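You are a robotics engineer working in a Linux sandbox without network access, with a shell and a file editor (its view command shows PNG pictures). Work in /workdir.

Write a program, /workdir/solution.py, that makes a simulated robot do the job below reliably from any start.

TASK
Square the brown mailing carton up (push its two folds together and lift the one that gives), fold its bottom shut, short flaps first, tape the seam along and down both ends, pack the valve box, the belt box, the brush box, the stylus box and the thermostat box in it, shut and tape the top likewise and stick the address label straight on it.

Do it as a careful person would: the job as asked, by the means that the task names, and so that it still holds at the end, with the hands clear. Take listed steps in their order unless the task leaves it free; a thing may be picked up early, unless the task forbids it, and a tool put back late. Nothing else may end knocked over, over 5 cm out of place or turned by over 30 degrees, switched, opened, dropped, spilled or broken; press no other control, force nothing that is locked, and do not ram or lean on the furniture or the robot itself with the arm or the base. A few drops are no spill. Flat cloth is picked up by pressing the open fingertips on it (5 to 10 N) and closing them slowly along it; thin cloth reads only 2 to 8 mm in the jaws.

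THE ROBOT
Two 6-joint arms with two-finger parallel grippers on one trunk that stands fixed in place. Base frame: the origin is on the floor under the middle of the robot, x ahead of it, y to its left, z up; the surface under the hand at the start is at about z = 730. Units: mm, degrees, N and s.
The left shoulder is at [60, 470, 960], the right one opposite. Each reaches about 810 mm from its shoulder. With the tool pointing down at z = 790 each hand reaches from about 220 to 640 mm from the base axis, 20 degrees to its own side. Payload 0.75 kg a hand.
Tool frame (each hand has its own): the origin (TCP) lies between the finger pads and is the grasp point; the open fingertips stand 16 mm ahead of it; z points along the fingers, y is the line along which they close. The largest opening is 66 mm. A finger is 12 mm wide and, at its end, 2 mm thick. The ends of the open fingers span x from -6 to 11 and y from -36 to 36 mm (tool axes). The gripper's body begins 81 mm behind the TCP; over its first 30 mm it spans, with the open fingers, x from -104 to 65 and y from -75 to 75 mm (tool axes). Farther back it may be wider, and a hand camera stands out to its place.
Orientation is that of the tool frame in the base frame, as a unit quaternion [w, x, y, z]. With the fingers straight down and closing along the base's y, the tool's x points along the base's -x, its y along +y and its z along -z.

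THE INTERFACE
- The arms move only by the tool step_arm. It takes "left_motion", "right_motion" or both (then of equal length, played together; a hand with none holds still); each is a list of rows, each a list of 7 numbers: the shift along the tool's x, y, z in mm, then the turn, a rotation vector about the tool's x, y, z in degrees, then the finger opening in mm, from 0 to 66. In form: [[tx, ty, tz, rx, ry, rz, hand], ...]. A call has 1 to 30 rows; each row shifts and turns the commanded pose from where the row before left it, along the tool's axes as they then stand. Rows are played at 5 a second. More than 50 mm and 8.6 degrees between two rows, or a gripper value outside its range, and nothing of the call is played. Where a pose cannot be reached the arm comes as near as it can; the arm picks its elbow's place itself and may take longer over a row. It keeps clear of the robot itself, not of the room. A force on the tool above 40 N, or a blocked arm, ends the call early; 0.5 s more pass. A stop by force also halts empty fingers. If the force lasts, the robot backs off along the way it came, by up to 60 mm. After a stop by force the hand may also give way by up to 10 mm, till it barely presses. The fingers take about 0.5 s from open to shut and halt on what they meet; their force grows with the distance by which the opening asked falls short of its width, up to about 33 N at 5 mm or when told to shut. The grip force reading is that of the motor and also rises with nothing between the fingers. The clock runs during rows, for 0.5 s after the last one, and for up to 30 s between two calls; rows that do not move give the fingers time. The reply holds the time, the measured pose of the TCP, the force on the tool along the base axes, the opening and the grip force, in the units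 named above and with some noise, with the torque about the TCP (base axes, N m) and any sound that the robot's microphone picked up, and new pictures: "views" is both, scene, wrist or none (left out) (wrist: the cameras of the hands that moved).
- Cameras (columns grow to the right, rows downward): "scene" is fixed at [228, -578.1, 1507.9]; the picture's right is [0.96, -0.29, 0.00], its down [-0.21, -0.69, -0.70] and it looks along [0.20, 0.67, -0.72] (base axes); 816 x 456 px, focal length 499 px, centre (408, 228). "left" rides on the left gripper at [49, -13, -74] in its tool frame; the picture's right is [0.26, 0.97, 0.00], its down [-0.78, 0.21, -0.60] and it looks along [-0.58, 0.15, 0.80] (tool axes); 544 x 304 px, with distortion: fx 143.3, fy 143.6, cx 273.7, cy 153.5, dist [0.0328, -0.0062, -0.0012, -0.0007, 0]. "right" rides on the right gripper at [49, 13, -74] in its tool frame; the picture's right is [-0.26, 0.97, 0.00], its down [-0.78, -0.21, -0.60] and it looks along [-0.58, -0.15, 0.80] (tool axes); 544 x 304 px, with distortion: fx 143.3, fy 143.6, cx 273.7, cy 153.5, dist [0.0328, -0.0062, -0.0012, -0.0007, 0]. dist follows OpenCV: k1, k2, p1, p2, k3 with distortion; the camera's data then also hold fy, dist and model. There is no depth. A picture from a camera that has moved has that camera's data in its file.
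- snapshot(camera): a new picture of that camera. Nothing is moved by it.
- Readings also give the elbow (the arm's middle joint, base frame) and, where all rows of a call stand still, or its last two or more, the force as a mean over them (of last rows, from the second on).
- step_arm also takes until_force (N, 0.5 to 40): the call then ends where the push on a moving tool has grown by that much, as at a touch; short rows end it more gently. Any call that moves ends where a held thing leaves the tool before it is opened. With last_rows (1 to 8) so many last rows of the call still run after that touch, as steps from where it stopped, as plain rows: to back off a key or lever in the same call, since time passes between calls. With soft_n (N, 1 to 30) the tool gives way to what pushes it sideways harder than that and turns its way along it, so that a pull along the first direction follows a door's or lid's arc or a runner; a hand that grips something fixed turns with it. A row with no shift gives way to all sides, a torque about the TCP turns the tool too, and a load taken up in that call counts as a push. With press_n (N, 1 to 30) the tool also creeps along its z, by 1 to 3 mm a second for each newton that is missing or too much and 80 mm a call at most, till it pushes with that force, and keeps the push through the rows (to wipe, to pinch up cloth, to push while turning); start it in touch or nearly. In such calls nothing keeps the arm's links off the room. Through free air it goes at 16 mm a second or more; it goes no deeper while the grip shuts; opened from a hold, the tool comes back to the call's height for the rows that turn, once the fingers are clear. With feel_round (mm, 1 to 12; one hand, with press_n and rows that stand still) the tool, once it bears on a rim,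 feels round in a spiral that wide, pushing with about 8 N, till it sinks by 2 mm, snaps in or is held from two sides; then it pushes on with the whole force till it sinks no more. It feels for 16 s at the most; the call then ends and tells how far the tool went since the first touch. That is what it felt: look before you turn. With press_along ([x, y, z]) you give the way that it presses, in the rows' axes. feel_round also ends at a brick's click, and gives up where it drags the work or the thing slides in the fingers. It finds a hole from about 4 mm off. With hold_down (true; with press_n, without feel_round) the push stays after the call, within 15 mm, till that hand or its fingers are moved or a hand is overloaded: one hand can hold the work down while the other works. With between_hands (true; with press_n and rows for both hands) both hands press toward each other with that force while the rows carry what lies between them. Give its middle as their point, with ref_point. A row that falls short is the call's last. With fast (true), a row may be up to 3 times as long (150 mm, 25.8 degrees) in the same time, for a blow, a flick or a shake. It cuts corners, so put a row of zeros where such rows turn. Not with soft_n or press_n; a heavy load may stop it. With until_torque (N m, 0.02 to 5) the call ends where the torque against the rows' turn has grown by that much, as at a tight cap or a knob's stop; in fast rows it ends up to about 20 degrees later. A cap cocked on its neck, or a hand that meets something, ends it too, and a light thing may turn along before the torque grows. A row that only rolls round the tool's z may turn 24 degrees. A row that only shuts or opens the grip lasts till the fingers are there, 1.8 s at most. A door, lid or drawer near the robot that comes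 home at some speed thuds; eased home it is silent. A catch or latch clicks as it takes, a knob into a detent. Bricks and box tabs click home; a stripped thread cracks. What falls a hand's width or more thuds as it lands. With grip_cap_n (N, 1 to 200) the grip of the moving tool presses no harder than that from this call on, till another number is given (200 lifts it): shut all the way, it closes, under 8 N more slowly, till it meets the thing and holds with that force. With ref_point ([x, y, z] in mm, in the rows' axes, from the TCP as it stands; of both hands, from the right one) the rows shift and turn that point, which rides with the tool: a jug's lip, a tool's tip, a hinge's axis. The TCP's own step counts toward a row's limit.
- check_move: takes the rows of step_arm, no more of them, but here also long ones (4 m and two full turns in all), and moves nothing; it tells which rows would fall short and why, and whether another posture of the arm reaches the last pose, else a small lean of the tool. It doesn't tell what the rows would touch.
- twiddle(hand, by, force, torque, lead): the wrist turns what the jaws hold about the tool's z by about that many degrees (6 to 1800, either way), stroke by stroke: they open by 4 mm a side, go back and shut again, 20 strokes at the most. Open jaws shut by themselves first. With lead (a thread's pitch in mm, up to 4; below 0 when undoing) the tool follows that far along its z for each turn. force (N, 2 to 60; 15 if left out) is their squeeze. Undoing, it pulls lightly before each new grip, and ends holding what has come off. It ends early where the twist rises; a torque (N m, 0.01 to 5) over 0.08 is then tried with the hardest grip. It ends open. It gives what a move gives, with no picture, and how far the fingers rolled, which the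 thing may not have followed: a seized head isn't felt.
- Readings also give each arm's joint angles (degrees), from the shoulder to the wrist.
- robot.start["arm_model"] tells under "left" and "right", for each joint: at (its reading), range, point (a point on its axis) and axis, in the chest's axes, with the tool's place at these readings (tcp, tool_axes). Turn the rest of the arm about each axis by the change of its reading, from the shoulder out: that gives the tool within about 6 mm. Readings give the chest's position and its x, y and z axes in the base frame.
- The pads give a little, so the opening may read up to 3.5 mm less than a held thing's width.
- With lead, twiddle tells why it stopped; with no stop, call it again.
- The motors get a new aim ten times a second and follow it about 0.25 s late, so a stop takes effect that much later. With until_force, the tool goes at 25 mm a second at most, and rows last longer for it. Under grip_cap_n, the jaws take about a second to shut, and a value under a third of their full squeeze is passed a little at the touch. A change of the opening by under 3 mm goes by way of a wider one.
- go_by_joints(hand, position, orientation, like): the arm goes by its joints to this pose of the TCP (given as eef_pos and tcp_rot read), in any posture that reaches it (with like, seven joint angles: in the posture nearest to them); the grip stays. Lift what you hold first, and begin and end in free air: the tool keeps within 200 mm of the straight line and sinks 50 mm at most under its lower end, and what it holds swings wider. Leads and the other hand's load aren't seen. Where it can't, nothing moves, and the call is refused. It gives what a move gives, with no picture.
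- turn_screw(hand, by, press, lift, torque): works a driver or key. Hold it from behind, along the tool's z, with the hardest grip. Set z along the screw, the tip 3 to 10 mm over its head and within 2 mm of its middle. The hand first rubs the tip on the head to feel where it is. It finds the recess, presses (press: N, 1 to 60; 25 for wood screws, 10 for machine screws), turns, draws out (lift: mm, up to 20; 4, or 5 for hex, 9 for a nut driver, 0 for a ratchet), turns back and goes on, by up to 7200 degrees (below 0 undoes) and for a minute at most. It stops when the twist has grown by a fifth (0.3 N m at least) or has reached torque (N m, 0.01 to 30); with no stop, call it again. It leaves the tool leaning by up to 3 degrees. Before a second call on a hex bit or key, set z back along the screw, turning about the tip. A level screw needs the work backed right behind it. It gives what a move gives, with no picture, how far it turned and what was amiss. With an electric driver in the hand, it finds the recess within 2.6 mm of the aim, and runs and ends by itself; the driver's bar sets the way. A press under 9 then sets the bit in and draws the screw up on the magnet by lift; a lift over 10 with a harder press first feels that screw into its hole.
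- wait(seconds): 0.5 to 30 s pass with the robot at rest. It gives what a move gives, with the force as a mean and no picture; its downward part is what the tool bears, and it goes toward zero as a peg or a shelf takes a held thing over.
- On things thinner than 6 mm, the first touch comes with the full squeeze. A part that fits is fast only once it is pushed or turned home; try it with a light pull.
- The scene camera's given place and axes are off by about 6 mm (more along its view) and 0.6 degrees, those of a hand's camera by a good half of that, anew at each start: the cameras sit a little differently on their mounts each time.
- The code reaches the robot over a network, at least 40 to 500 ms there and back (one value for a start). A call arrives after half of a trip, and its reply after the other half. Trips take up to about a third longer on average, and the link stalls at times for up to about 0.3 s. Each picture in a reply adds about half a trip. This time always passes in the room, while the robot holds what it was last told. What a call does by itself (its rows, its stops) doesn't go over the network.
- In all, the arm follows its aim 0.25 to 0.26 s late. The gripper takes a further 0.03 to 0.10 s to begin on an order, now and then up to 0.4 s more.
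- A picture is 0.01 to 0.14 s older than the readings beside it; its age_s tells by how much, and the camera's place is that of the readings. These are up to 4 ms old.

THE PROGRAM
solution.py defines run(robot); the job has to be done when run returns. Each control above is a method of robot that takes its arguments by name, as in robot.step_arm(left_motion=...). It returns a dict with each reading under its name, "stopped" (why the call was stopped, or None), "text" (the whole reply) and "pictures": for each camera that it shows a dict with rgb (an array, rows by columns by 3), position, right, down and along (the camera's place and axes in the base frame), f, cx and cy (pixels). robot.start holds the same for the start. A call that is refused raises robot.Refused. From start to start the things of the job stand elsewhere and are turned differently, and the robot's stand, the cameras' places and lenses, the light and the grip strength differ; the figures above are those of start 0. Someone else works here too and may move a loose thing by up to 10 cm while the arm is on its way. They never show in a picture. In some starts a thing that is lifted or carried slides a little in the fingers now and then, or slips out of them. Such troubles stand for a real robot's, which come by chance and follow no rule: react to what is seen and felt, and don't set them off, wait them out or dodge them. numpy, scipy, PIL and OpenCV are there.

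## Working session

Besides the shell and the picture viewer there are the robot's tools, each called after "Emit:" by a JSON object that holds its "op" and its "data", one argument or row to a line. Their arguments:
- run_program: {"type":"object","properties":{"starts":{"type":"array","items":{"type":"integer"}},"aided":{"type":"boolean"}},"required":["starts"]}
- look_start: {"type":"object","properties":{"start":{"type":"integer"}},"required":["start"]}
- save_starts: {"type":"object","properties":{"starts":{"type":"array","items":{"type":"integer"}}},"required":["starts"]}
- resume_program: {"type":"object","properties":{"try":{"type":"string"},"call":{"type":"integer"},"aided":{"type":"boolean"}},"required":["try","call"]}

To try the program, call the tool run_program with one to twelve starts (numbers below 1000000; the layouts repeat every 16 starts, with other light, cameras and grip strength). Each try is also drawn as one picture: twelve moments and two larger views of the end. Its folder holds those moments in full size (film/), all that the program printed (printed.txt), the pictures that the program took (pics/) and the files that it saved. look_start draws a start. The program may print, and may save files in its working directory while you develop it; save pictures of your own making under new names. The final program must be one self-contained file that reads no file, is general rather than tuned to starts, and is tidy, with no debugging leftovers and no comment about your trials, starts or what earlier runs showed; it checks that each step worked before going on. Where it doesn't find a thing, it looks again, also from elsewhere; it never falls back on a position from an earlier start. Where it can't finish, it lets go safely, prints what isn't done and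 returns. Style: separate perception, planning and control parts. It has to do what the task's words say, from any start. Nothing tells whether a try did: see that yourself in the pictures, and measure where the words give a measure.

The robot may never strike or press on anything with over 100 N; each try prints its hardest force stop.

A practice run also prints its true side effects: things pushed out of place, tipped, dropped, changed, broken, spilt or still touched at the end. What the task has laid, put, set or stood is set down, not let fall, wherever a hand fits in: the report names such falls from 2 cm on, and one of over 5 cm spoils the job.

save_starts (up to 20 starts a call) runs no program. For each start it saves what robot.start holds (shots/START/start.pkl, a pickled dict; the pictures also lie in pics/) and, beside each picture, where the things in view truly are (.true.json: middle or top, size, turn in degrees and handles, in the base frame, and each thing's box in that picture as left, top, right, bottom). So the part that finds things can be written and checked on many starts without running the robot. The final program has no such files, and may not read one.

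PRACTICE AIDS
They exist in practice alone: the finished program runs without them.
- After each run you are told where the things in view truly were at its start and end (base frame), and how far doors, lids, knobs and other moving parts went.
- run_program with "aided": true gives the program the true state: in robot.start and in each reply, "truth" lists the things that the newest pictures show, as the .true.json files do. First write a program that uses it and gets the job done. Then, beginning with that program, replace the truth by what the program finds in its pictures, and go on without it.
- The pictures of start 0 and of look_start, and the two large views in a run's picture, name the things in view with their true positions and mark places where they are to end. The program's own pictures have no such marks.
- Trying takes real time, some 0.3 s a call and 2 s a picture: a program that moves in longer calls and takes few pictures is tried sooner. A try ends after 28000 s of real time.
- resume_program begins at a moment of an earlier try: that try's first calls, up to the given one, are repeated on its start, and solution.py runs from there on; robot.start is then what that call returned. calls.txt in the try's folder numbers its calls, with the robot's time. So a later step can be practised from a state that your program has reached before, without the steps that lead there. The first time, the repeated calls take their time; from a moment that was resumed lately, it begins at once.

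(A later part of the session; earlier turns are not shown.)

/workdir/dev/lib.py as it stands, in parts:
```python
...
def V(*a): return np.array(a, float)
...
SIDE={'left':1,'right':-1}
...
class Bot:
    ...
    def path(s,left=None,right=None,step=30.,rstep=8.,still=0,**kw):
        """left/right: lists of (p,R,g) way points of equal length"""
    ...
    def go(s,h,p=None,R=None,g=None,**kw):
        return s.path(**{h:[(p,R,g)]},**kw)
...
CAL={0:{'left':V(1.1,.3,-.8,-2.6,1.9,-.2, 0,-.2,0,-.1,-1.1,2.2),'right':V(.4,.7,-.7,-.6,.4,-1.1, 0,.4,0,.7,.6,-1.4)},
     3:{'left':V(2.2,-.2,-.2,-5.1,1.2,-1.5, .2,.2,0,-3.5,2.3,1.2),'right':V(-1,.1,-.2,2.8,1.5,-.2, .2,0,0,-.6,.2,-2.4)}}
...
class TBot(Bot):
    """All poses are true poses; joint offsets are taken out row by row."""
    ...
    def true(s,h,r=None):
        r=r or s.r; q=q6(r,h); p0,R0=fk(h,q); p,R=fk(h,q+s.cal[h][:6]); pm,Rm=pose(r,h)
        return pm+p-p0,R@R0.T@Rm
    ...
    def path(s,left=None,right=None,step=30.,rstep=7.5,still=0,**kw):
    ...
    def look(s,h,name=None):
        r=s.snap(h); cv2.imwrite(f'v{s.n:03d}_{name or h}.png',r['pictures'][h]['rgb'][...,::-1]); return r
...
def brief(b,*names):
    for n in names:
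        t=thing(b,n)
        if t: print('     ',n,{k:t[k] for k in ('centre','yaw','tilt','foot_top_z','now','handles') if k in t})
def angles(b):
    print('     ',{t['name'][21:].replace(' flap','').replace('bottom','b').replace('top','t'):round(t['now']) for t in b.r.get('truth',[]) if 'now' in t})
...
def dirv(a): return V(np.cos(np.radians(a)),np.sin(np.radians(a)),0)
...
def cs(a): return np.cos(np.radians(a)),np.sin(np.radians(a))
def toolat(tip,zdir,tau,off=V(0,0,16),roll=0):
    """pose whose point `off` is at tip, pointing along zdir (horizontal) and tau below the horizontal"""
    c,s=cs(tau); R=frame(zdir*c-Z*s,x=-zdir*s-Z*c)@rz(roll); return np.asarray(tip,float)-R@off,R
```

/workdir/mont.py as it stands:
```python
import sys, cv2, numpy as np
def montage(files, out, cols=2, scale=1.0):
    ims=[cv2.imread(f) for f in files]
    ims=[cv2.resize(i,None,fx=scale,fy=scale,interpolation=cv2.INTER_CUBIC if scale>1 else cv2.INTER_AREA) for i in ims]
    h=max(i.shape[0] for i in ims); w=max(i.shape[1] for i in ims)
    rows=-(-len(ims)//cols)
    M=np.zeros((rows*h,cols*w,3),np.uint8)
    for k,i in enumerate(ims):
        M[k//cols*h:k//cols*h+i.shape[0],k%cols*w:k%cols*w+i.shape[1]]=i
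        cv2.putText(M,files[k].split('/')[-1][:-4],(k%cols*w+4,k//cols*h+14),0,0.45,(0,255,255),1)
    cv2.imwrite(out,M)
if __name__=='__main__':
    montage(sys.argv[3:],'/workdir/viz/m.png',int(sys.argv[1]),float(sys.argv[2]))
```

View /workdir/viz/m.png

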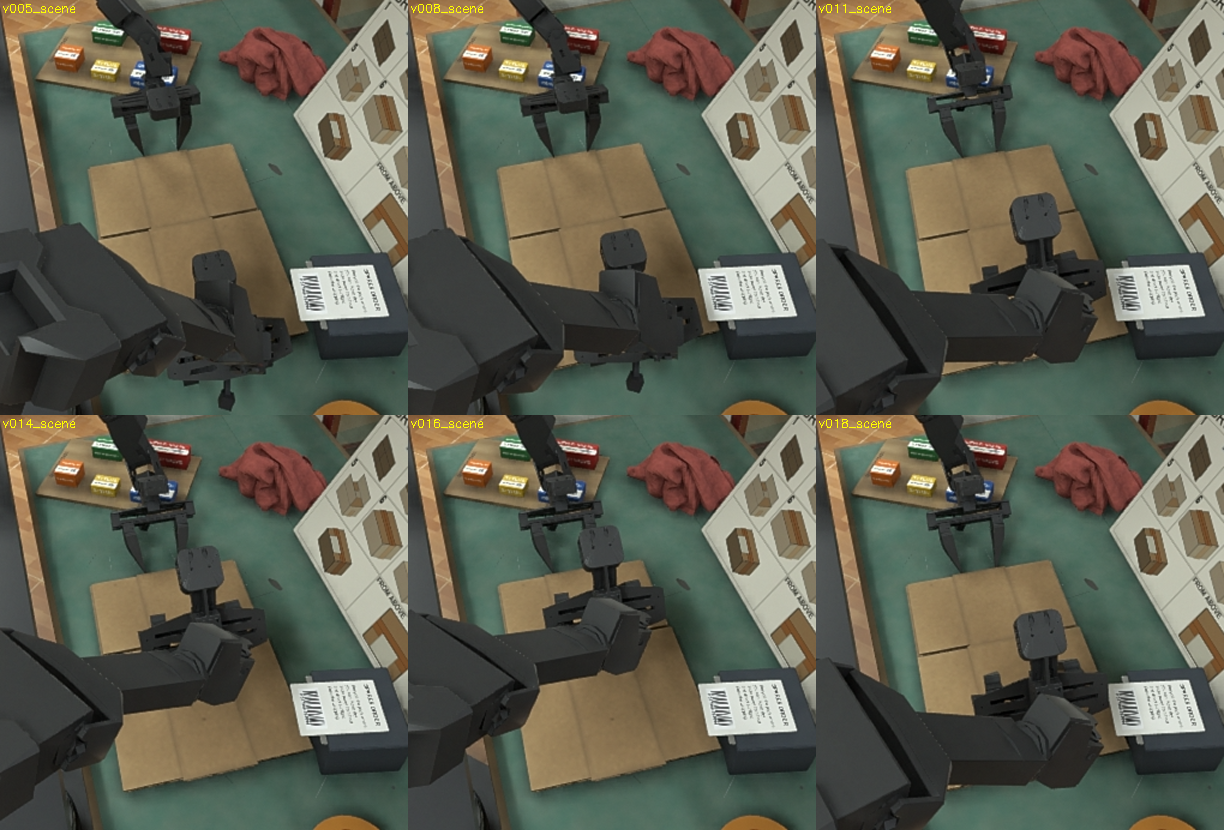

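```bash
cd /workdir; ls; ls dev runs; cat solution.py; cat dev/lib.py
```

```text
crop.py
dev
last.sh
mont.py
pics
runs
shots
solution.py
start0
viz
dev:
__pycache__
cal_005_start0.pkl
cal_005_start3.pkl
edgefit.py
lib.py
t_box.py
t_cal.py
t_cal2.py
t_geo.py
t_r.py
t_table.py

runs:
002_start5
003_start0
004_start0
004_start3
005_start0
005_start3
006_start0
007_start0
008_start0
009_start0
010_start0
011_start0
012_start0
013_start0
import sys; sys.path.insert(0,'/workdir/dev')
from lib import *
@runner
def run(robot,box):
    b=TBot(robot,CAL[0]); box.append(b)
    O=V(394,5,730); U=dirv(-94)
    def L(u,z,tau): return toolat(O+U*u+Z*z,U,tau,V(-6,0,16))+(60,)
    def Rr(u,z,tau): return toolat(O+U*u+Z*z,-U,tau,V(-6,0,16))+(60,)
    def tips():
        o=[]
        for h in SIDE:
            p,R=b.true(h); t=p+R@V(-6,0,16)-O; o.append(V(t@U,t@np.cross(Z,U),t[2])); o.append(V(*b.r[h+'_force']))
        print(b.n,*o)
    b.path([L(-125,150,70)],[Rr(285,150,70)])
    b.path([L(-125,35,70)],[Rr(285,35,70)],still=1); tips()
    b.path([L(-125,6,70)],[Rr(285,6,70)],step=5,still=1); tips()
    b.path([L(-105,6,70)],[Rr(262,6,70)],step=5,still=1); tips(); b.look('scene'); angles(b)
    for phi in (8,20,40,60,80,95,110):
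        c,s=cs(phi); tau=np.interp(phi,[0,20,70],[70,65,35]); sq=np.interp(phi,[0,30],[8,3])
        b.path([L(-105,6,tau)],[Rr(110+(156-sq)*c+4*s,4+(156-sq)*s-4*c,tau)],step=8,rstep=4,still=1); tips(); angles(b)
        if phi in (20,60,95,110): b.look('scene')
    b.go('right',b.aim['right'][0]+U*130,step=10); tips(); b.look('scene'); angles(b); brief(b,'carton')
    robot.wait(seconds=5); b.go('right',still=1); angles(b)
import numpy as np, cv2, pickle, time, json, os
from scipy.spatial.transform import Rotation as Rot
from scipy.optimize import least_squares
np.set_printoptions(precision=1, suppress=True, linewidth=200)
def rx(a): return Rot.from_euler('x', a, degrees=True).as_matrix()
def ry(a): return Rot.from_euler('y', a, degrees=True).as_matrix()
def rz(a): return Rot.from_euler('z', a, degrees=True).as_matrix()
def rv(R): return Rot.from_matrix(R).as_rotvec(degrees=True)
def rot(v): return Rot.from_rotvec(v, degrees=True).as_matrix()
def V(*a): return np.array(a, float)
def unit(v): v=np.asarray(v,float); return v/np.linalg.norm(v)
SIDE={'left':1,'right':-1}
LO=V(-175,-104,2,-175,-105,-175); HI=V(175,70,178,175,126,175)
def q6(r,h):
    q=np.array(r[h+'_joint angles'],float)[[0,1,3,4,5,6]]
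    return q*(V(-1,1,1,-1,1,-1) if h=='left' else 1)
def q7(q,h):
    q=q*(V(-1,1,1,-1,1,-1) if h=='left' else 1)
    return [q[0],q[1],0.,q[2],q[3],q[4],q[5]]
def chain(h,q):
    s=V(60,470*SIDE[h],960); R1=rz(q[0]); R2=R1@ry(q[1]); e=s+R2@V(60,0,300)
    R3=R2@ry(q[2]); w=e+R3@V(0,0,300); R4=R3@rz(q[3]); R5=R4@ry(q[4]); R6=R5@rz(q[5])
    return dict(pts=[s,s,e,w,w,w],axes=[V(0,0,1),R1[:,1],R1[:,1],R3[:,2],R4[:,1],R5[:,2]],p=w+200*R6[:,2],R=R6)
def fk(h,q):
    c=chain(h,q); return c['p'],c['R']
def ik_all(h,p,R):
    w=p-200*R[:,2]-V(60,470*SIDE[h],960); L1=np.hypot(60,300); d=np.linalg.norm(w)
    if d>L1+299.5 or d<60: return []
    q1=np.degrees(np.arctan2(w[1],w[0])); a=np.degrees(np.arctan2(np.hypot(w[0],w[1]),w[2]))
    b=np.degrees(np.arccos((L1*L1+d*d-9e4)/(2*L1*d))); c=np.degrees(np.arccos((L1*L1+9e4-d*d)/(600*L1)))
    q2=a-b-11.31; q3=180-c+11.31
    M=(rz(q1)@ry(q2+q3)).T@R; out=[]
    for s in (1,-1):
        q5=s*np.degrees(np.arccos(np.clip(M[2,2],-1,1)))
        q4=np.degrees(np.arctan2(s*M[1,2],s*M[0,2])); q6_=np.degrees(np.arctan2(s*M[2,1],-s*M[2,0]))
        q=V(q1,q2,q3,q4,q5,q6_)
        if (q>=LO).all() and (q<=HI).all(): out.append(q)
    return out
def ik(h,p,R,near=None):
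    s=ik_all(h,np.asarray(p,float),R)
    if not s: return None
    return min(s,key=lambda q:np.abs(q-(near if near is not None else V(0,0,90,0,60,0)))[3:].sum())
def pose(r,h):
    q=r[h+'_tcp_rot']
    return np.array(r[h+'_eef_pos'],float), Rot.from_quat([q[1],q[2],q[3],q[0]]).as_matrix()
def quat(R):
    q=Rot.from_matrix(R).as_quat(); return [q[3],q[0],q[1],q[2]]
DOWN=np.diag([-1.,1,-1])
def down(yaw=0,tilt=0,roll=0): return rz(yaw)@ry(-tilt)@DOWN@rz(roll)
def frame(z,x=None,y=None):
    z=unit(z)
    if x is not None:
        x=unit(x-z*np.dot(x,z)); return np.c_[x,np.cross(z,x),z]
    y=unit(y-z*np.dot(y,z)); return np.c_[np.cross(y,z),y,z]
def camR(c): return np.array([c['right'],c['down'],c['along']],float).T
def proj(c,P,R=None,p=None):
    R=camR(c) if R is None else R; p=np.array(c['position'],float) if p is None else p
    X=(np.atleast_2d(P)-p)@R
    x=X[:,:2]/X[:,2:]
    if 'dist' in c:
        k1,k2,p1,p2,k3=c['dist']; r2=np.minimum((x**2).sum(1),6.5); f=1+k1*r2+k2*r2**2
        x=np.c_[x[:,0]*f+2*p1*x[:,0]*x[:,1]+p2*(r2+2*x[:,0]**2), x[:,1]*f+p1*(r2+2*x[:,1]**2)+2*p2*x[:,0]*x[:,1]]
    return x*[c['f'],c.get('fy',c['f'])]+[c['cx'],c['cy']]
def rays(c,uv,R=None):
    uv=np.atleast_2d(np.asarray(uv,float))
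    K=np.array([[c['f'],0,c['cx']],[0,c.get('fy',c['f']),c['cy']],[0,0,1]])
    x=cv2.undistortPointsIter(uv.reshape(-1,1,2),K,np.array(c.get('dist',[0,0,0,0,0]),float),None,None,(3,30,1e-6)).reshape(-1,2)
    d=np.c_[x,np.ones(len(x))]@(camR(c) if R is None else R).T
    return d/np.linalg.norm(d,axis=1,keepdims=True)
def onplane(c,uv,z,R=None,p=None):
    p=np.array(c['position'],float) if p is None else p
    d=rays(c,uv,R); return p+d*((z-p[2])/d[:,2])[:,None]

class Bot:
    """Development wrapper: tracks the commanded poses and logs every reply."""
    def __init__(s,robot,cmd=None):
        s.robot=robot; s.r=robot.start; s.log=[s.r]
        s.cmd={h:pose(s.r,h) for h in SIDE}; s.g={h:66. for h in SIDE}
        if cmd: s.cmd.update(cmd)
    def note(s,r):
        s.r=r; r['cmd']={h:s.cmd[h] for h in SIDE}; s.log.append(r); return r
    def save(s):
        pickle.dump(s.log,open('log.pkl','wb'))
    def path(s,left=None,right=None,step=30.,rstep=8.,still=0,**kw):
        """left/right: lists of (p,R,g) way points of equal length"""
        W={h:w for h,w in (('left',left),('right',right)) if w}
        n=len(next(iter(W.values()))); rows={h:[] for h in W}; poses={h:[] for h in W}
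        cur={h:s.cmd[h] for h in W}
        for i in range(n):
            k=1
            for h in W:
                p,R,g=W[h][i]; p=cur[h][0] if p is None else np.asarray(p,float); R=cur[h][1] if R is None else R
                W[h][i]=(p,R,g)
                k=max(k,int(np.ceil(np.linalg.norm(p-cur[h][0])/step-1e-6)),int(np.ceil(np.linalg.norm(rv(cur[h][1].T@R))/rstep-1e-6)))
            for h in W:
                p,R,g=W[h][i]; p0,R0=cur[h]; v=rv(R0.T@R)
                if g is not None: s.g[h]=float(g)
                for j in range(k):
                    rows[h].append([float(x) for x in list((R0@rot(v*j/k)).T@(p-p0)/k)+list(v/k)+[s.g[h]]])
                    poses[h].append((p0+(p-p0)*(j+1)/k,R0@rot(v*(j+1)/k)))
                cur[h]=(p,R)
        for h in W:
            rows[h]+=[[0,0,0,0,0,0,s.g[h]]]*still; poses[h]+=[cur[h]]*still
        N=len(next(iter(rows.values()))); views=kw.pop('views',None)
        for a in range(0,N,30):
            k=dict(kw)
            if views and a+30>=N: k['views']=views
            r=s.robot.step_arm(**{h+'_motion':rows[h][a:a+30] for h in W},**k)
            for h in W: s.cmd[h]=poses[h][min(N,a+30)-1]
            if r['stopped']:
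                print('  stopped:',r['stopped'])
                for h in W: s.cmd[h]=pose(r,h)
                return s.note(r)
            s.note(r)
        return r
    def go(s,h,p=None,R=None,g=None,**kw):
        return s.path(**{h:[(p,R,g)]},**kw)
    def jgo(s,h,p,R,near=None):
        p=np.asarray(p,float); q=ik(h,p,R,near)
        r=s.robot.go_by_joints(hand=h,position=[float(x) for x in p],orientation=[float(x) for x in quat(R)],like=[float(x) for x in q7(q,h)])
        s.cmd[h]=(p,R); return s.note(r)
    def snap(s,c):
        r=s.robot.snapshot(camera=c); d={k:v for k,v in s.r.items() if k not in ('pictures','arm_model')}; d.update(r); return s.note(d)
    def show(s,h,tag=''):
        p,R=pose(s.r,h)
        print(tag,h,'t',s.r['clock'],'p',p,'dp',p-s.cmd[h][0],'dR',rv(R@s.cmd[h][1].T),'F',s.r.get(h+'_mean force',s.r[h+'_force']),'w',s.r[h+'_grip_width'])

CAL={0:{'left':V(1.1,.3,-.8,-2.6,1.9,-.2, 0,-.2,0,-.1,-1.1,2.2),'right':V(.4,.7,-.7,-.6,.4,-1.1, 0,.4,0,.7,.6,-1.4)},
     3:{'left':V(2.2,-.2,-.2,-5.1,1.2,-1.5, .2,.2,0,-3.5,2.3,1.2),'right':V(-1,.1,-.2,2.8,1.5,-.2, .2,0,0,-.6,.2,-2.4)}}
def qexact(r,h):
    q=q6(r,h); return q
def truecam(r,h,cal):
    c=dict(r['pictures'][h])
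    if h=='scene': return c
    th=cal[h]; q=q6(r,h); p0,R0=fk(h,q); p,R=fk(h,q+th[:6]); pm,Rm=pose(r,h)
    dR=R@R0.T; pt=pm+p-p0; Rt=dR@Rm
    Rc=Rt@rot(th[6:9])@Rm.T@camR(c); pc=pt+Rt@(Rm.T@(c['position']-pm)+th[9:12])
    c.update(position=pc,right=Rc[:,0],down=Rc[:,1],along=Rc[:,2]); return c
class TBot(Bot):
    """All poses are true poses; joint offsets are taken out row by row."""
    def __init__(s,robot,cal,state=None):
        Bot.__init__(s,robot); s.cal=cal; s.q={h:q6(s.r,h) for h in SIDE}; s.aim={h:s.true(h) for h in SIDE}; s.n=0
        if state:
            L=pickle.load(open(f'/workdir/runs/{state[0]}/log.pkl','rb')); st=[r for r in L if r.get('n')==state[1]][0]
            s.cmd,s.aim,s.q,s.g=[dict(x) for x in st['state']]; s.n=state[1]
            d={k:v for k,v in st.items() if k!='pictures'}; d.update(s.r); s.r=d; s.log=[r for r in L if r.get('n',0)<=state[1]]
    def note(s,r):
        s.n+=1; r['n']=s.n; r['state']=[dict(x) for x in (s.cmd,s.aim,s.q,s.g)]
        return Bot.note(s,r)
    def true(s,h,r=None):
        r=r or s.r; q=q6(r,h); p0,R0=fk(h,q); p,R=fk(h,q+s.cal[h][:6]); pm,Rm=pose(r,h)
        return pm+p-p0,R@R0.T@Rm
    def toread(s,h,p,R,near):
        q=ik(h,p,R,near+s.cal[h][:6])
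        if q is None: raise RuntimeError(f'unreachable {h} {p} z {R[:,2]} x {R[:,0]}')
        if np.abs(q-near).max()>60: print('   big joint jump',h,near,q)
        q=q-s.cal[h][:6]; return q,fk(h,q)
    def path(s,left=None,right=None,step=30.,rstep=7.5,still=0,**kw):
        W={h:list(w) for h,w in (('left',left),('right',right)) if w}
        n=len(next(iter(W.values()))); rows={h:[] for h in W}; st={h:[] for h in W}
        cur={h:s.aim[h] for h in W}; cmd=dict(s.cmd); q=dict(s.q); G=dict(s.g)
        for i in range(n):
            k=1
            for h in W:
                p,R,g=W[h][i]; p=cur[h][0] if p is None else np.asarray(p,float); R=cur[h][1] if R is None else R
                W[h][i]=(p,R,g)
                k=max(k,int(np.ceil(np.linalg.norm(p-cur[h][0])/step-1e-6)),int(np.ceil(np.linalg.norm(rv(cur[h][1].T@R))/rstep-1e-6)))
            for h in W:
                p,R,g=W[h][i]; p0,R0=cur[h]; v=rv(R0.T@R)
                if g is not None: G[h]=float(g)
                for j in range(1,k+1):
                    a=(p0+(p-p0)*j/k,R0@rot(v*j/k)); q[h],c=s.toread(h,*a,q[h])
                    d=np.r_[cmd[h][1].T@(c[0]-cmd[h][0]),rv(cmd[h][1].T@c[1])]
                    if np.linalg.norm(d[3:])>8.55:
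                        d[3:]*=8.55/np.linalg.norm(d[3:]); c=(c[0],cmd[h][1]@rot(d[3:]))
                    rows[h].append([float(x) for x in d]+[G[h]]); cmd[h]=c; st[h].append((c,a,q[h],G[h]))
                cur[h]=(p,R)
        for h in W:
            rows[h]+=[[0,0,0,0,0,0,G[h]]]*still; st[h]+=[st[h][-1]]*still
        N=len(next(iter(rows.values()))); views=kw.pop('views',None)
        for a in range(0,N,30):
            k=dict(kw)
            if views and a+30>=N: k['views']=views
            r=s.robot.step_arm(**{h+'_motion':rows[h][a:a+30] for h in W},**k)
            for h in W: s.cmd[h],s.aim[h],s.q[h],s.g[h]=st[h][min(N,a+30)-1]
            if r['stopped']:
                print('  stopped:',r['stopped'])
                for h in W: s.cmd[h]=pose(r,h); s.aim[h]=s.true(h,r); s.q[h]=q6(r,h)
                return s.note(r)
            s.note(r)
        return r
    def jgo(s,h,p,R,near=None):
        p=np.asarray(p,float); q=ik(h,p,R,s.q[h] if near is None else near)
        if q is None: raise RuntimeError(f'unreachable {h} {p}')
        q=q-s.cal[h][:6]; pc,Rc=fk(h,q)
        r=s.robot.go_by_joints(hand=h,position=[float(x) for x in pc],orientation=[float(x) for x in quat(Rc)],like=[float(x) for x in q7(q,h)])
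        s.cmd[h]=(pc,Rc); s.aim[h]=(p,R); s.q[h]=q; return s.note(r)
    def settle(s,h,p,tol=1.5,n=3,**kw):
        for i in range(n):
            e=np.asarray(p)-s.true(h)[0]
            if np.linalg.norm(e)<tol: break
            s.go(h,s.aim[h][0]+e,**kw)
    def show(s,h,tag=''):
        p,R=s.true(h)
        print(s.n,tag,h[0],'p',p,'dp',p-s.aim[h][0],'dR',rv(R@s.aim[h][1].T),'F',V(*s.r.get(h+'_mean force',s.r[h+'_force'])),'w',s.r[h+'_grip_width'])
    def look(s,h,name=None):
        r=s.snap(h); cv2.imwrite(f'v{s.n:03d}_{name or h}.png',r['pictures'][h]['rgb'][...,::-1]); return r
CAMP={'left':V(49,-13,-74),'right':V(49,13,-74)}
CAMR={'left':np.array([[.26,.97,0],[-.78,.21,-.6],[-.58,.15,.8]]).T,'right':np.array([[-.26,.97,0],[-.78,-.21,-.6],[-.58,-.15,.8]]).T}
def runner(f):
    def run(robot):
        box=[]
        try: f(robot,box)
        finally:
            if box: box[0].save()
    return run
def thing(b,name):
    for t in b.r.get('truth',[]):
        if t['name'].endswith(name): return t
def brief(b,*names):
    for n in names:
        t=thing(b,n)
        if t: print('     ',n,{k:t[k] for k in ('centre','yaw','tilt','foot_top_z','now','handles') if k in t})
def angles(b):
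    print('     ',{t['name'][21:].replace(' flap','').replace('bottom','b').replace('top','t'):round(t['now']) for t in b.r.get('truth',[]) if 'now' in t})
Z=V(0,0,1)
def dirv(a): return V(np.cos(np.radians(a)),np.sin(np.radians(a)),0)
def gunR(mdir,lean):
    m=dirv(mdir); l=np.radians(lean); a=-Z*np.cos(l)-m*np.sin(l); bb=-m*np.cos(l)+Z*np.sin(l)
    return np.c_[a,bb,np.cross(a,bb)]
def guntool(roller,mdir,lean,tilt=30,grip=V(-174,30.5,-5)):
    G=gunR(mdir,lean); return np.asarray(roller,float)+G@grip,G@down(0,tilt)
def aimcam(h,campos,target,up=None,near=None):
    """tool pose whose camera stands at campos and sees target between the fingers' tips, a little above"""
    best=None; d=unit(np.asarray(target,float)-campos); v=unit(CAMR[h]@V(0,-.45,1))
    for a in range(0,360,15):
        R=frame(d,x=V(.01,.02,1))@rz(a)@frame(v,x=V(1,0,0)).T; p=campos-R@CAMP[h]
        for q in ik_all(h,p,R):
            w=p-200*R[:,2]; cost=abs(q[3])+.5*abs(q[5])+3*max(0,35-abs(q[4]))+5*max(0,880-w[2])+5*max(0,800-p[2])+(0 if near is None else np.abs(q-near).sum())
            if best is None or cost<best[0]: best=(cost,p,R,q)
    return best[1:]
def pickgun(b,t,tilt=30,a=-33):
    h='right'; G=rz(t['yaw']); hp=V(*t['handles'][0])
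    R=down(t['yaw'],tilt); p=hp+G@V(a+93.7,0,-5)
    b.go(h,p-R[:,2]*60,R,45); b.settle(h,p-R[:,2]*60)
    b.go(h,b.aim[h][0]+R[:,2]*60,step=15); b.settle(h,p); b.show(h,'at gun')
    b.go(h,g=0,still=1)
GUN0={'yaw':-14,'handles':[[344,-424,759]]}
def cs(a): return np.cos(np.radians(a)),np.sin(np.radians(a))
def toolat(tip,zdir,tau,off=V(0,0,16),roll=0):
    """pose whose point `off` is at tip, pointing along zdir (horizontal) and tau below the horizontal"""
    c,s=cs(tau); R=frame(zdir*c-Z*s,x=-zdir*s-Z*c)@rz(roll); return np.asarray(tip,float)-R@off,R
```

View /workdir/start0/pics/000_scene.png

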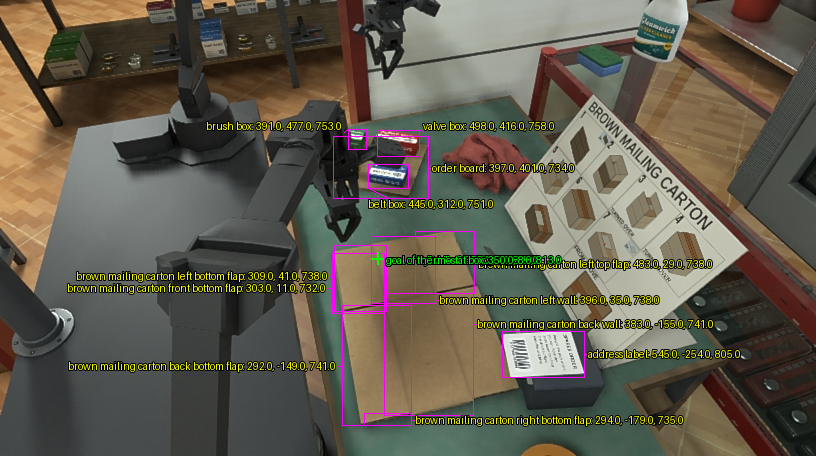

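```bash
cd /workdir; cat > solution.py <<'EOF'
import sys; sys.path.insert(0,'/workdir/dev')
from lib import *
@runner
def run(robot,box):
    b=TBot(robot,CAL[0]); box.append(b)
    O=V(394,5,730); U=dirv(-94); off=V(0,0,16)
    def L(u,z,tau): return toolat(O+U*u+Z*z,U,tau,off)+(60,)
    def Rr(u,z,tau): return toolat(O+U*u+Z*z,-U,tau,off)+(60,)
    def tips():
        o=[]
        for h in SIDE:
            p,R=b.true(h); t=p+R@off-O; o.append(V(t@U,t@np.cross(Z,U),t[2])); o.append(V(*b.r[h+'_force']))
        print(b.n,*o)
    b.path([L(-130,150,75)],[Rr(290,150,60)])
    b.path([L(-130,30,75)],[Rr(290,30,60)],still=1); tips()
    b.path([L(-130,-8,75)],[Rr(290,-8,60)],step=5,still=1); tips()
    b.path([L(-105,-6,75)],[Rr(265,-6,60)],step=5,still=1); tips(); angles(b)
    b.path([L(-100,-6,75)],[Rr(245,-2,60)],step=5,still=1); tips(); b.look('scene'); angles(b)
    for phi in (8,16,25,40,60,80,95,110):
        c,s=cs(phi); tau=np.interp(phi,[0,20,70],[60,60,35]); sq=np.interp(phi,[0,30,60],[25,20,5])
        b.path([L(-100,-6,75)],[Rr(110+(160-sq)*c,4+(160-sq)*s,tau)],step=8,rstep=4,still=1); tips(); angles(b)
        if phi in (25,60,95,110): b.look('scene')
    b.go('right',b.aim['right'][0]+U*130,step=10); tips(); b.look('scene'); angles(b); brief(b,'carton')
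    robot.wait(seconds=5); b.go('right',still=1); angles(b)
EOF
```

```text
(no output)
```

Emit:
{"op": "run_program", "data": {
  "starts": [0],
  "aided": true
}}

```text
start 0: the program ran to its end; ended at 39 s after 22 calls; force stops 2, the hardest at 44 N; side effects: order is still touched; order left is still touched; picture: runs/014_start0/film.png
truly, at the start (base frame, mm): brown mailing carton middle [394.0, 5.0, 732.0], turned -94.0 degrees; valve box middle [498.0, 416.0, 758.0], turned -32.0 degrees; brown mailing carton inside top [350.0, 8.0, 813.0], turned -94.0 degrees; belt box middle [445.0, 312.0, 751.0], turned -32.0 degrees; brush box middle [391.0, 477.0, 753.0], turned -32.0 degrees; stylus box middle [358.0, 361.0, 750.0], turned -32.0 degrees; thermostat box middle [294.0, 418.0, 755.0], turned -32.0 degrees; address label middle [545.0, -254.0, 805.0], turned -104.0 degrees; brown mailing carton left bottom flap middle [309.0, 41.0, 738.0], turned to 0.0 degrees (shut 90.0, open 0.0); brown mailing carton front bottom flap middle [303.0, 11.0, 732.0], turned to 0.0 degrees (shut 90.0, open 0.0); brown mailing carton left wall middle [396.0, 35.0, 738.0], turned to 2.0 degrees (shut 90.0, open 0.0); brown mailing carton back bottom flap middle [292.0, -149.0, 741.0], turned to 0.0 degrees (shut 90.0, open 0.0); brown mailing carton back wall middle [383.0, -155.0, 741.0], turned to 178.0 degrees (shut 90.0, open 0.0); brown mailing carton right bottom flap middle [294.0, -179.0, 735.0], turned to -0.0 degrees (shut 90.0, open 0.0); brown mailing carton left top flap middle [483.0, 29.0, 738.0], turned to 0.0 degrees (shut 90.0, open 0.0); order board middle [397.0, 401.0, 734.0], turned -122.0 degrees
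truly, at the end (base frame, mm): brown mailing carton middle [400.0, 3.0, 732.0], turned -95.0 degrees; valve box middle [498.0, 416.0, 758.0], turned -32.0 degrees; brown mailing carton inside top [355.0, 7.0, 813.0], turned -95.0 degrees; belt box middle [445.0, 312.0, 751.0], turned -32.0 degrees; brush box middle [391.0, 477.0, 753.0], turned -32.0 degrees; stylus box middle [358.0, 361.0, 750.0], turned -32.0 degrees; thermostat box middle [294.0, 418.0, 755.0], turned -32.0 degrees; address label middle [545.0, -254.0, 805.0], turned -104.0 degrees; brown mailing carton left wall middle [402.0, 33.0, 738.0], turned to 2.0 degrees (shut 90.0, open 0.0); brown mailing carton left top flap middle [490.0, 26.0, 738.0], turned to 0.0 degrees (shut 90.0, open 0.0); brown mailing carton left bottom flap middle [315.0, 41.0, 738.0], turned to 0.0 degrees (shut 90.0, open 0.0); brown mailing carton front top flap middle [491.0, -5.0, 732.0], turned to 0.0 degrees (shut 90.0, open 0.0); brown mailing carton back wall middle [386.0, -156.0, 741.0], turned to 178.0 degrees (shut 90.0, open 0.0); brown mailing carton front bottom flap middle [309.0, 11.0, 732.0], turned to 0.0 degrees (shut 90.0, open 0.0); brown mailing carton right bottom flap middle [296.0, -179.0, 735.0], turned to -0.0 degrees (shut 90.0, open 0.0); brown mailing carton back bottom flap middle [295.0, -148.0, 741.0], turned to 0.0 degrees (shut 90.0, open 0.0)
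truly, parts that move: brown mailing carton left bottom flap turns from 90 (shut) to 0 (open) degrees: 0 at the start, 0 to 0 on the way, 0 at the end; brown mailing carton front bottom flap turns from 90 (shut) to 0 (open) degrees: 0 at the start, 0 to 0 on the way, 0 at the end; brown mailing carton left wall turns from 90 (shut) to 0 (open) degrees: 2 at the start, 2 to 2 on the way, 2 at the end; brown mailing carton back bottom flap turns from 90 (shut) to 0 (open) degrees: 0 at the start, 0 to 0 on the way, 0 at the end; brown mailing carton back wall turns from 90 (shut) to 0 (open) degrees: 178 at the start, 178 to 178 on the way, 178 at the end; brown mailing carton right bottom flap turns from 90 (shut) to 0 (open) degrees: -0 at the start, -0 to -0 on the way, -0 at the end; brown mailing carton left top flap turns from 90 (shut) to 0 (open) degrees: 0 at the start, 0 to 0 on the way, 0 at the end; brown mailing carton right wall turns from 90 (shut) to 0 (open) degrees: 2 at the start, 2 to 2 on the way, 2 at the end
': 0, 'back wall': 178, 'right b': 0, 'right t': 0, 'left b': 0, 'front t': 0}
  stopped: stopped in row 7 (right hand): the force on the tool passed its limit at 44 N (the readings are from after the stop); the commanded pose is now the measured one
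5 [-123.3    8.5    1.1] [ 1.9 -2.   2.4] [283.9   3.1   3.9] [-3.7 -1.6  3.6]
      {'left wall': 2, 'left t': 0, 'back wall': 178, 'right t': 0, 'left b': 0, 'front t': 0, 'back t': 0, 'back b': 0}
7 [-118.9    9.     1.2] [-12.3  18.3  16.3] [258.    0.5  14.7] [-2.  -6.9 -2.3]
      {'left wall': 2, 'back wall': 178, 'left t': 0, 'right t': 0, 'left b': 0, 'back b': 0, 'back t': 0, 'front t': 0}
8 [-118.6    9.1    1.1] [-11.   17.7  16.5] [247.3  -4.   33.9] [-1.   0.2 -4.7]
      {'left wall': 2, 'back wall': 178, 'left t': 0, 'right t': 0, 'left b': 0, 'back b': 0, 'back t': 0, 'front t': 0}
9 [-118.5    9.1    1.1] [-9.  17.6 16.6] [239.8  -3.   55.1] [ 0.4 -0.1 -5.1]
      {'left wall': 2, 'back wall': 178, 'left t': 0, 'left b': 0, 'right t': 0, 'back b': 0, 'back t': 0, 'front t': 0}
11 [-118.2    9.2    1.2] [-8.  14.8 15.9] [221.4  -1.4  91.3] [ 3.3  1.7 -4.3]
      {'left wall': 2, 'back wall': 178, 'left t': 0, 'left b': 0, 'right t': 0, 'front t': 0, 'back b': 0, 'front b': 0}
12 [-118.     9.2    1.2] [-7.8 14.  14.1] [192.1  -3.8 127.4] [-0.5 -0.6 -4.4]
      {'left wall': 2, 'left t': 0, 'left b': 0, 'back wall': 178, 'front t': 0, 'front b': 0, 'back b': 0, 'right t': 0}
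14 [-117.6    9.3    1.1] [-7.  13.6 14.6] [141.5  -1.7 153.6] [-4.3 -2.7  1.4]
      {'left wall': 2, 'left t': 0, 'left b': 0, 'front t': 0, 'front b': 0, 'back wall': 178, 'right wall': 2, 'back b': 0}
15 [-117.1    9.5    1. ] [-7.1 13.  14.3] [100.4  -2.4 156.5] [-5.6 -3.3  1.9]
      {'left wall': 2, 'left t': 0, 'left b': 0, 'front t': 0, 'front b': 0, 'back wall': 178, 'right wall': 2, 'back b': 0}
17 [-116.7    9.7    1. ] [-6.5 12.3 13.9] [ 61.6  -0.4 146. ] [-5.3 -4.4  1.5]
      {'left wall': 2, 'left t': 0, 'left b': 0, 'front t': 0, 'front b': 0, 'back wall': 178, 'back b': 0, 'right wall': 2}
19 [-115.5   10.4    1. ] [-4.6 10.9 12.3] [186.3   0.7 143.9] [ 5.8  2.  -2.3]
      {'left wall': 2, 'left t': 0, 'left b': 0, 'front t': 0, 'back wall': 178, 'front b': 0, 'right b': 0, 'back b': 0}
      carton {'centre': [400.0, 7.0, 732.0], 'yaw': -95.0, 'tilt': 0, 'foot_top_z': [730.0, 733.0]}
      {'left wall': 2, 'left t': 0, 'left b': 0, 'front t': 0, 'back wall': 178, 'front b': 0, 'right b': 0, 'back b': 0}
```

```bash
cd /workdir; head -c 2500 runs/014_start0/printed.txt; cat runs/014_start0/calls.txt | head -30; cat last.sh; ./last.sh 2 0.8
```

```text
2 [-131.9    6.6   33. ] [ 0.7 -1.1  2.6] [284.8   3.9  34.4] [0.4 0.  0.9]
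3 [-133.2    5.6    1.2] [-4.8  7.  15.1] [285.4   0.1   3.6] [-10.7 -11.6  31. ]
  stopped: stopped in row 4 (right hand): the force on the tool passed its limit at 40 N (the readings are from after the stop); the commanded pose is now the measured one
4 [-132.5    6.2    1.6] [ 0.5 -0.2  2.9] [285.6   1.2   3.5] [-2.9 -0.5 -0.5]
      {'right wall': 2, 'left wall': 2, 'left t': 0, 'back wall': 178, 'right b': 0, 'right t': 0, 'left b': 0, 'front t': 0}
  stopped: stopped in row 7 (right hand): the force on the tool passed its limit at 44 N (the readings are from after the stop); the commanded pose is now the measured one
5 [-123.3    8.5    1.1] [ 1.9 -2.   2.4] [283.9   3.1   3.9] [-3.7 -1.6  3.6]
      {'left wall': 2, 'left t': 0, 'back wall': 178, 'right t': 0, 'left b': 0, 'front t': 0, 'back t': 0, 'back b': 0}
7 [-118.9    9.     1.2] [-12.3  18.3  16.3] [258.    0.5  14.7] [-2.  -6.9 -2.3]
      {'left wall': 2, 'back wall': 178, 'left t': 0, 'right t': 0, 'left b': 0, 'back b': 0, 'back t': 0, 'front t': 0}
8 [-118.6    9.1    1.1] [-11.   17.7  16.5] [247.3  -4.   33.9] [-1.   0.2 -4.7]
      {'left wall': 2, 'back wall': 178, 'left t': 0, 'right t': 0, 'left b': 0, 'back b': 0, 'back t': 0, 'front t': 0}
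9 [-118.5    9.1    1.1] [-9.  17.6 16.6] [239.8  -3.   55.1] [ 0.4 -0.1 -5.1]
      {'left wall': 2, 'back wall': 178, 'left t': 0, 'left b': 0, 'right t': 0, 'back b': 0, 'back t': 0, 'front t': 0}
11 [-118.2    9.2    1.2] [-8.  14.8 15.9] [221.4  -1.4  91.3] [ 3.3  1.7 -4.3]
      {'left wall': 2, 'back wall': 178, 'left t': 0, 'left b': 0, 'right t': 0, 'front t': 0, 'back b': 0, 'front b': 0}
12 [-118.     9.2    1.2] [-7.8 14.  14.1] [192.1  -3.8 127.4] [-0.5 -0.6 -4.4]
      {'left wall': 2, 'left t': 0, 'left b': 0, 'back wall': 178, 'front t': 0, 'front b': 0, 'back b': 0, 'right t': 0}
14 [-117.6    9.3    1.1] [-7.  13.6 14.6] [141.5  -1.7 153.6] [-4.3 -2.7  1.4]
      {'left wall': 2, 'left t': 0, 'left b': 0, 'front t': 0, 'front b': 0, 'back wall': 178, 'right wall': 2, 'back b': 0}
15 [-117.1    9.5    1. ] [-7.1 13.  14.3] [100.4  -2.4 156.5] [-5.6 -3.3  1.9]
      {'left wall': 2, 'left t': 0, 'left b': 0, 'front t': 0, 'front b': 0, 'back wall': 178, 'right wall': 2, 'back b': 0}
17 [-116.7    9.7    1. ] [-6.5 12.3 13.9] [ 61.6  -0.4 146. ] [-5.3 -4.4  1.5]
      {'left wall': 2, 'left t': 0, 'left b': 0, 'front t': 0, 'front b': 0, 'back wall': 1781 3.2 s step_arm
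2 5.0 s step_arm
3 7.5 s step_arm
4 8.8 s step_arm
5 10.9 s step_arm
6 11.0 s snapshot
7 13.2 s step_arm
8 14.7 s step_arm
9 16.2 s step_arm
10 16.4 s snapshot
11 18.4 s step_arm
12 20.7 s step_arm
13 20.9 s snapshot
14 23.3 s step_arm
15 25.4 s step_arm
16 25.6 s snapshot
17 27.8 s step_arm
18 28.0 s snapshot
19 31.4 s step_arm
20 31.6 s snapshot
21 37.3 s wait
22 38.4 s step_arm
#!/bin/bash
# last.sh cols scale [glob]: montage of the newest run's own pictures
rm -f /workdir/viz/m.png; d=$(ls -d /workdir/runs/* | tail -1); python3 /workdir/mont.py $1 $2 $d/${3:-v*.png} 2>/dev/null; echo $d
/workdir/runs/014_start0
```

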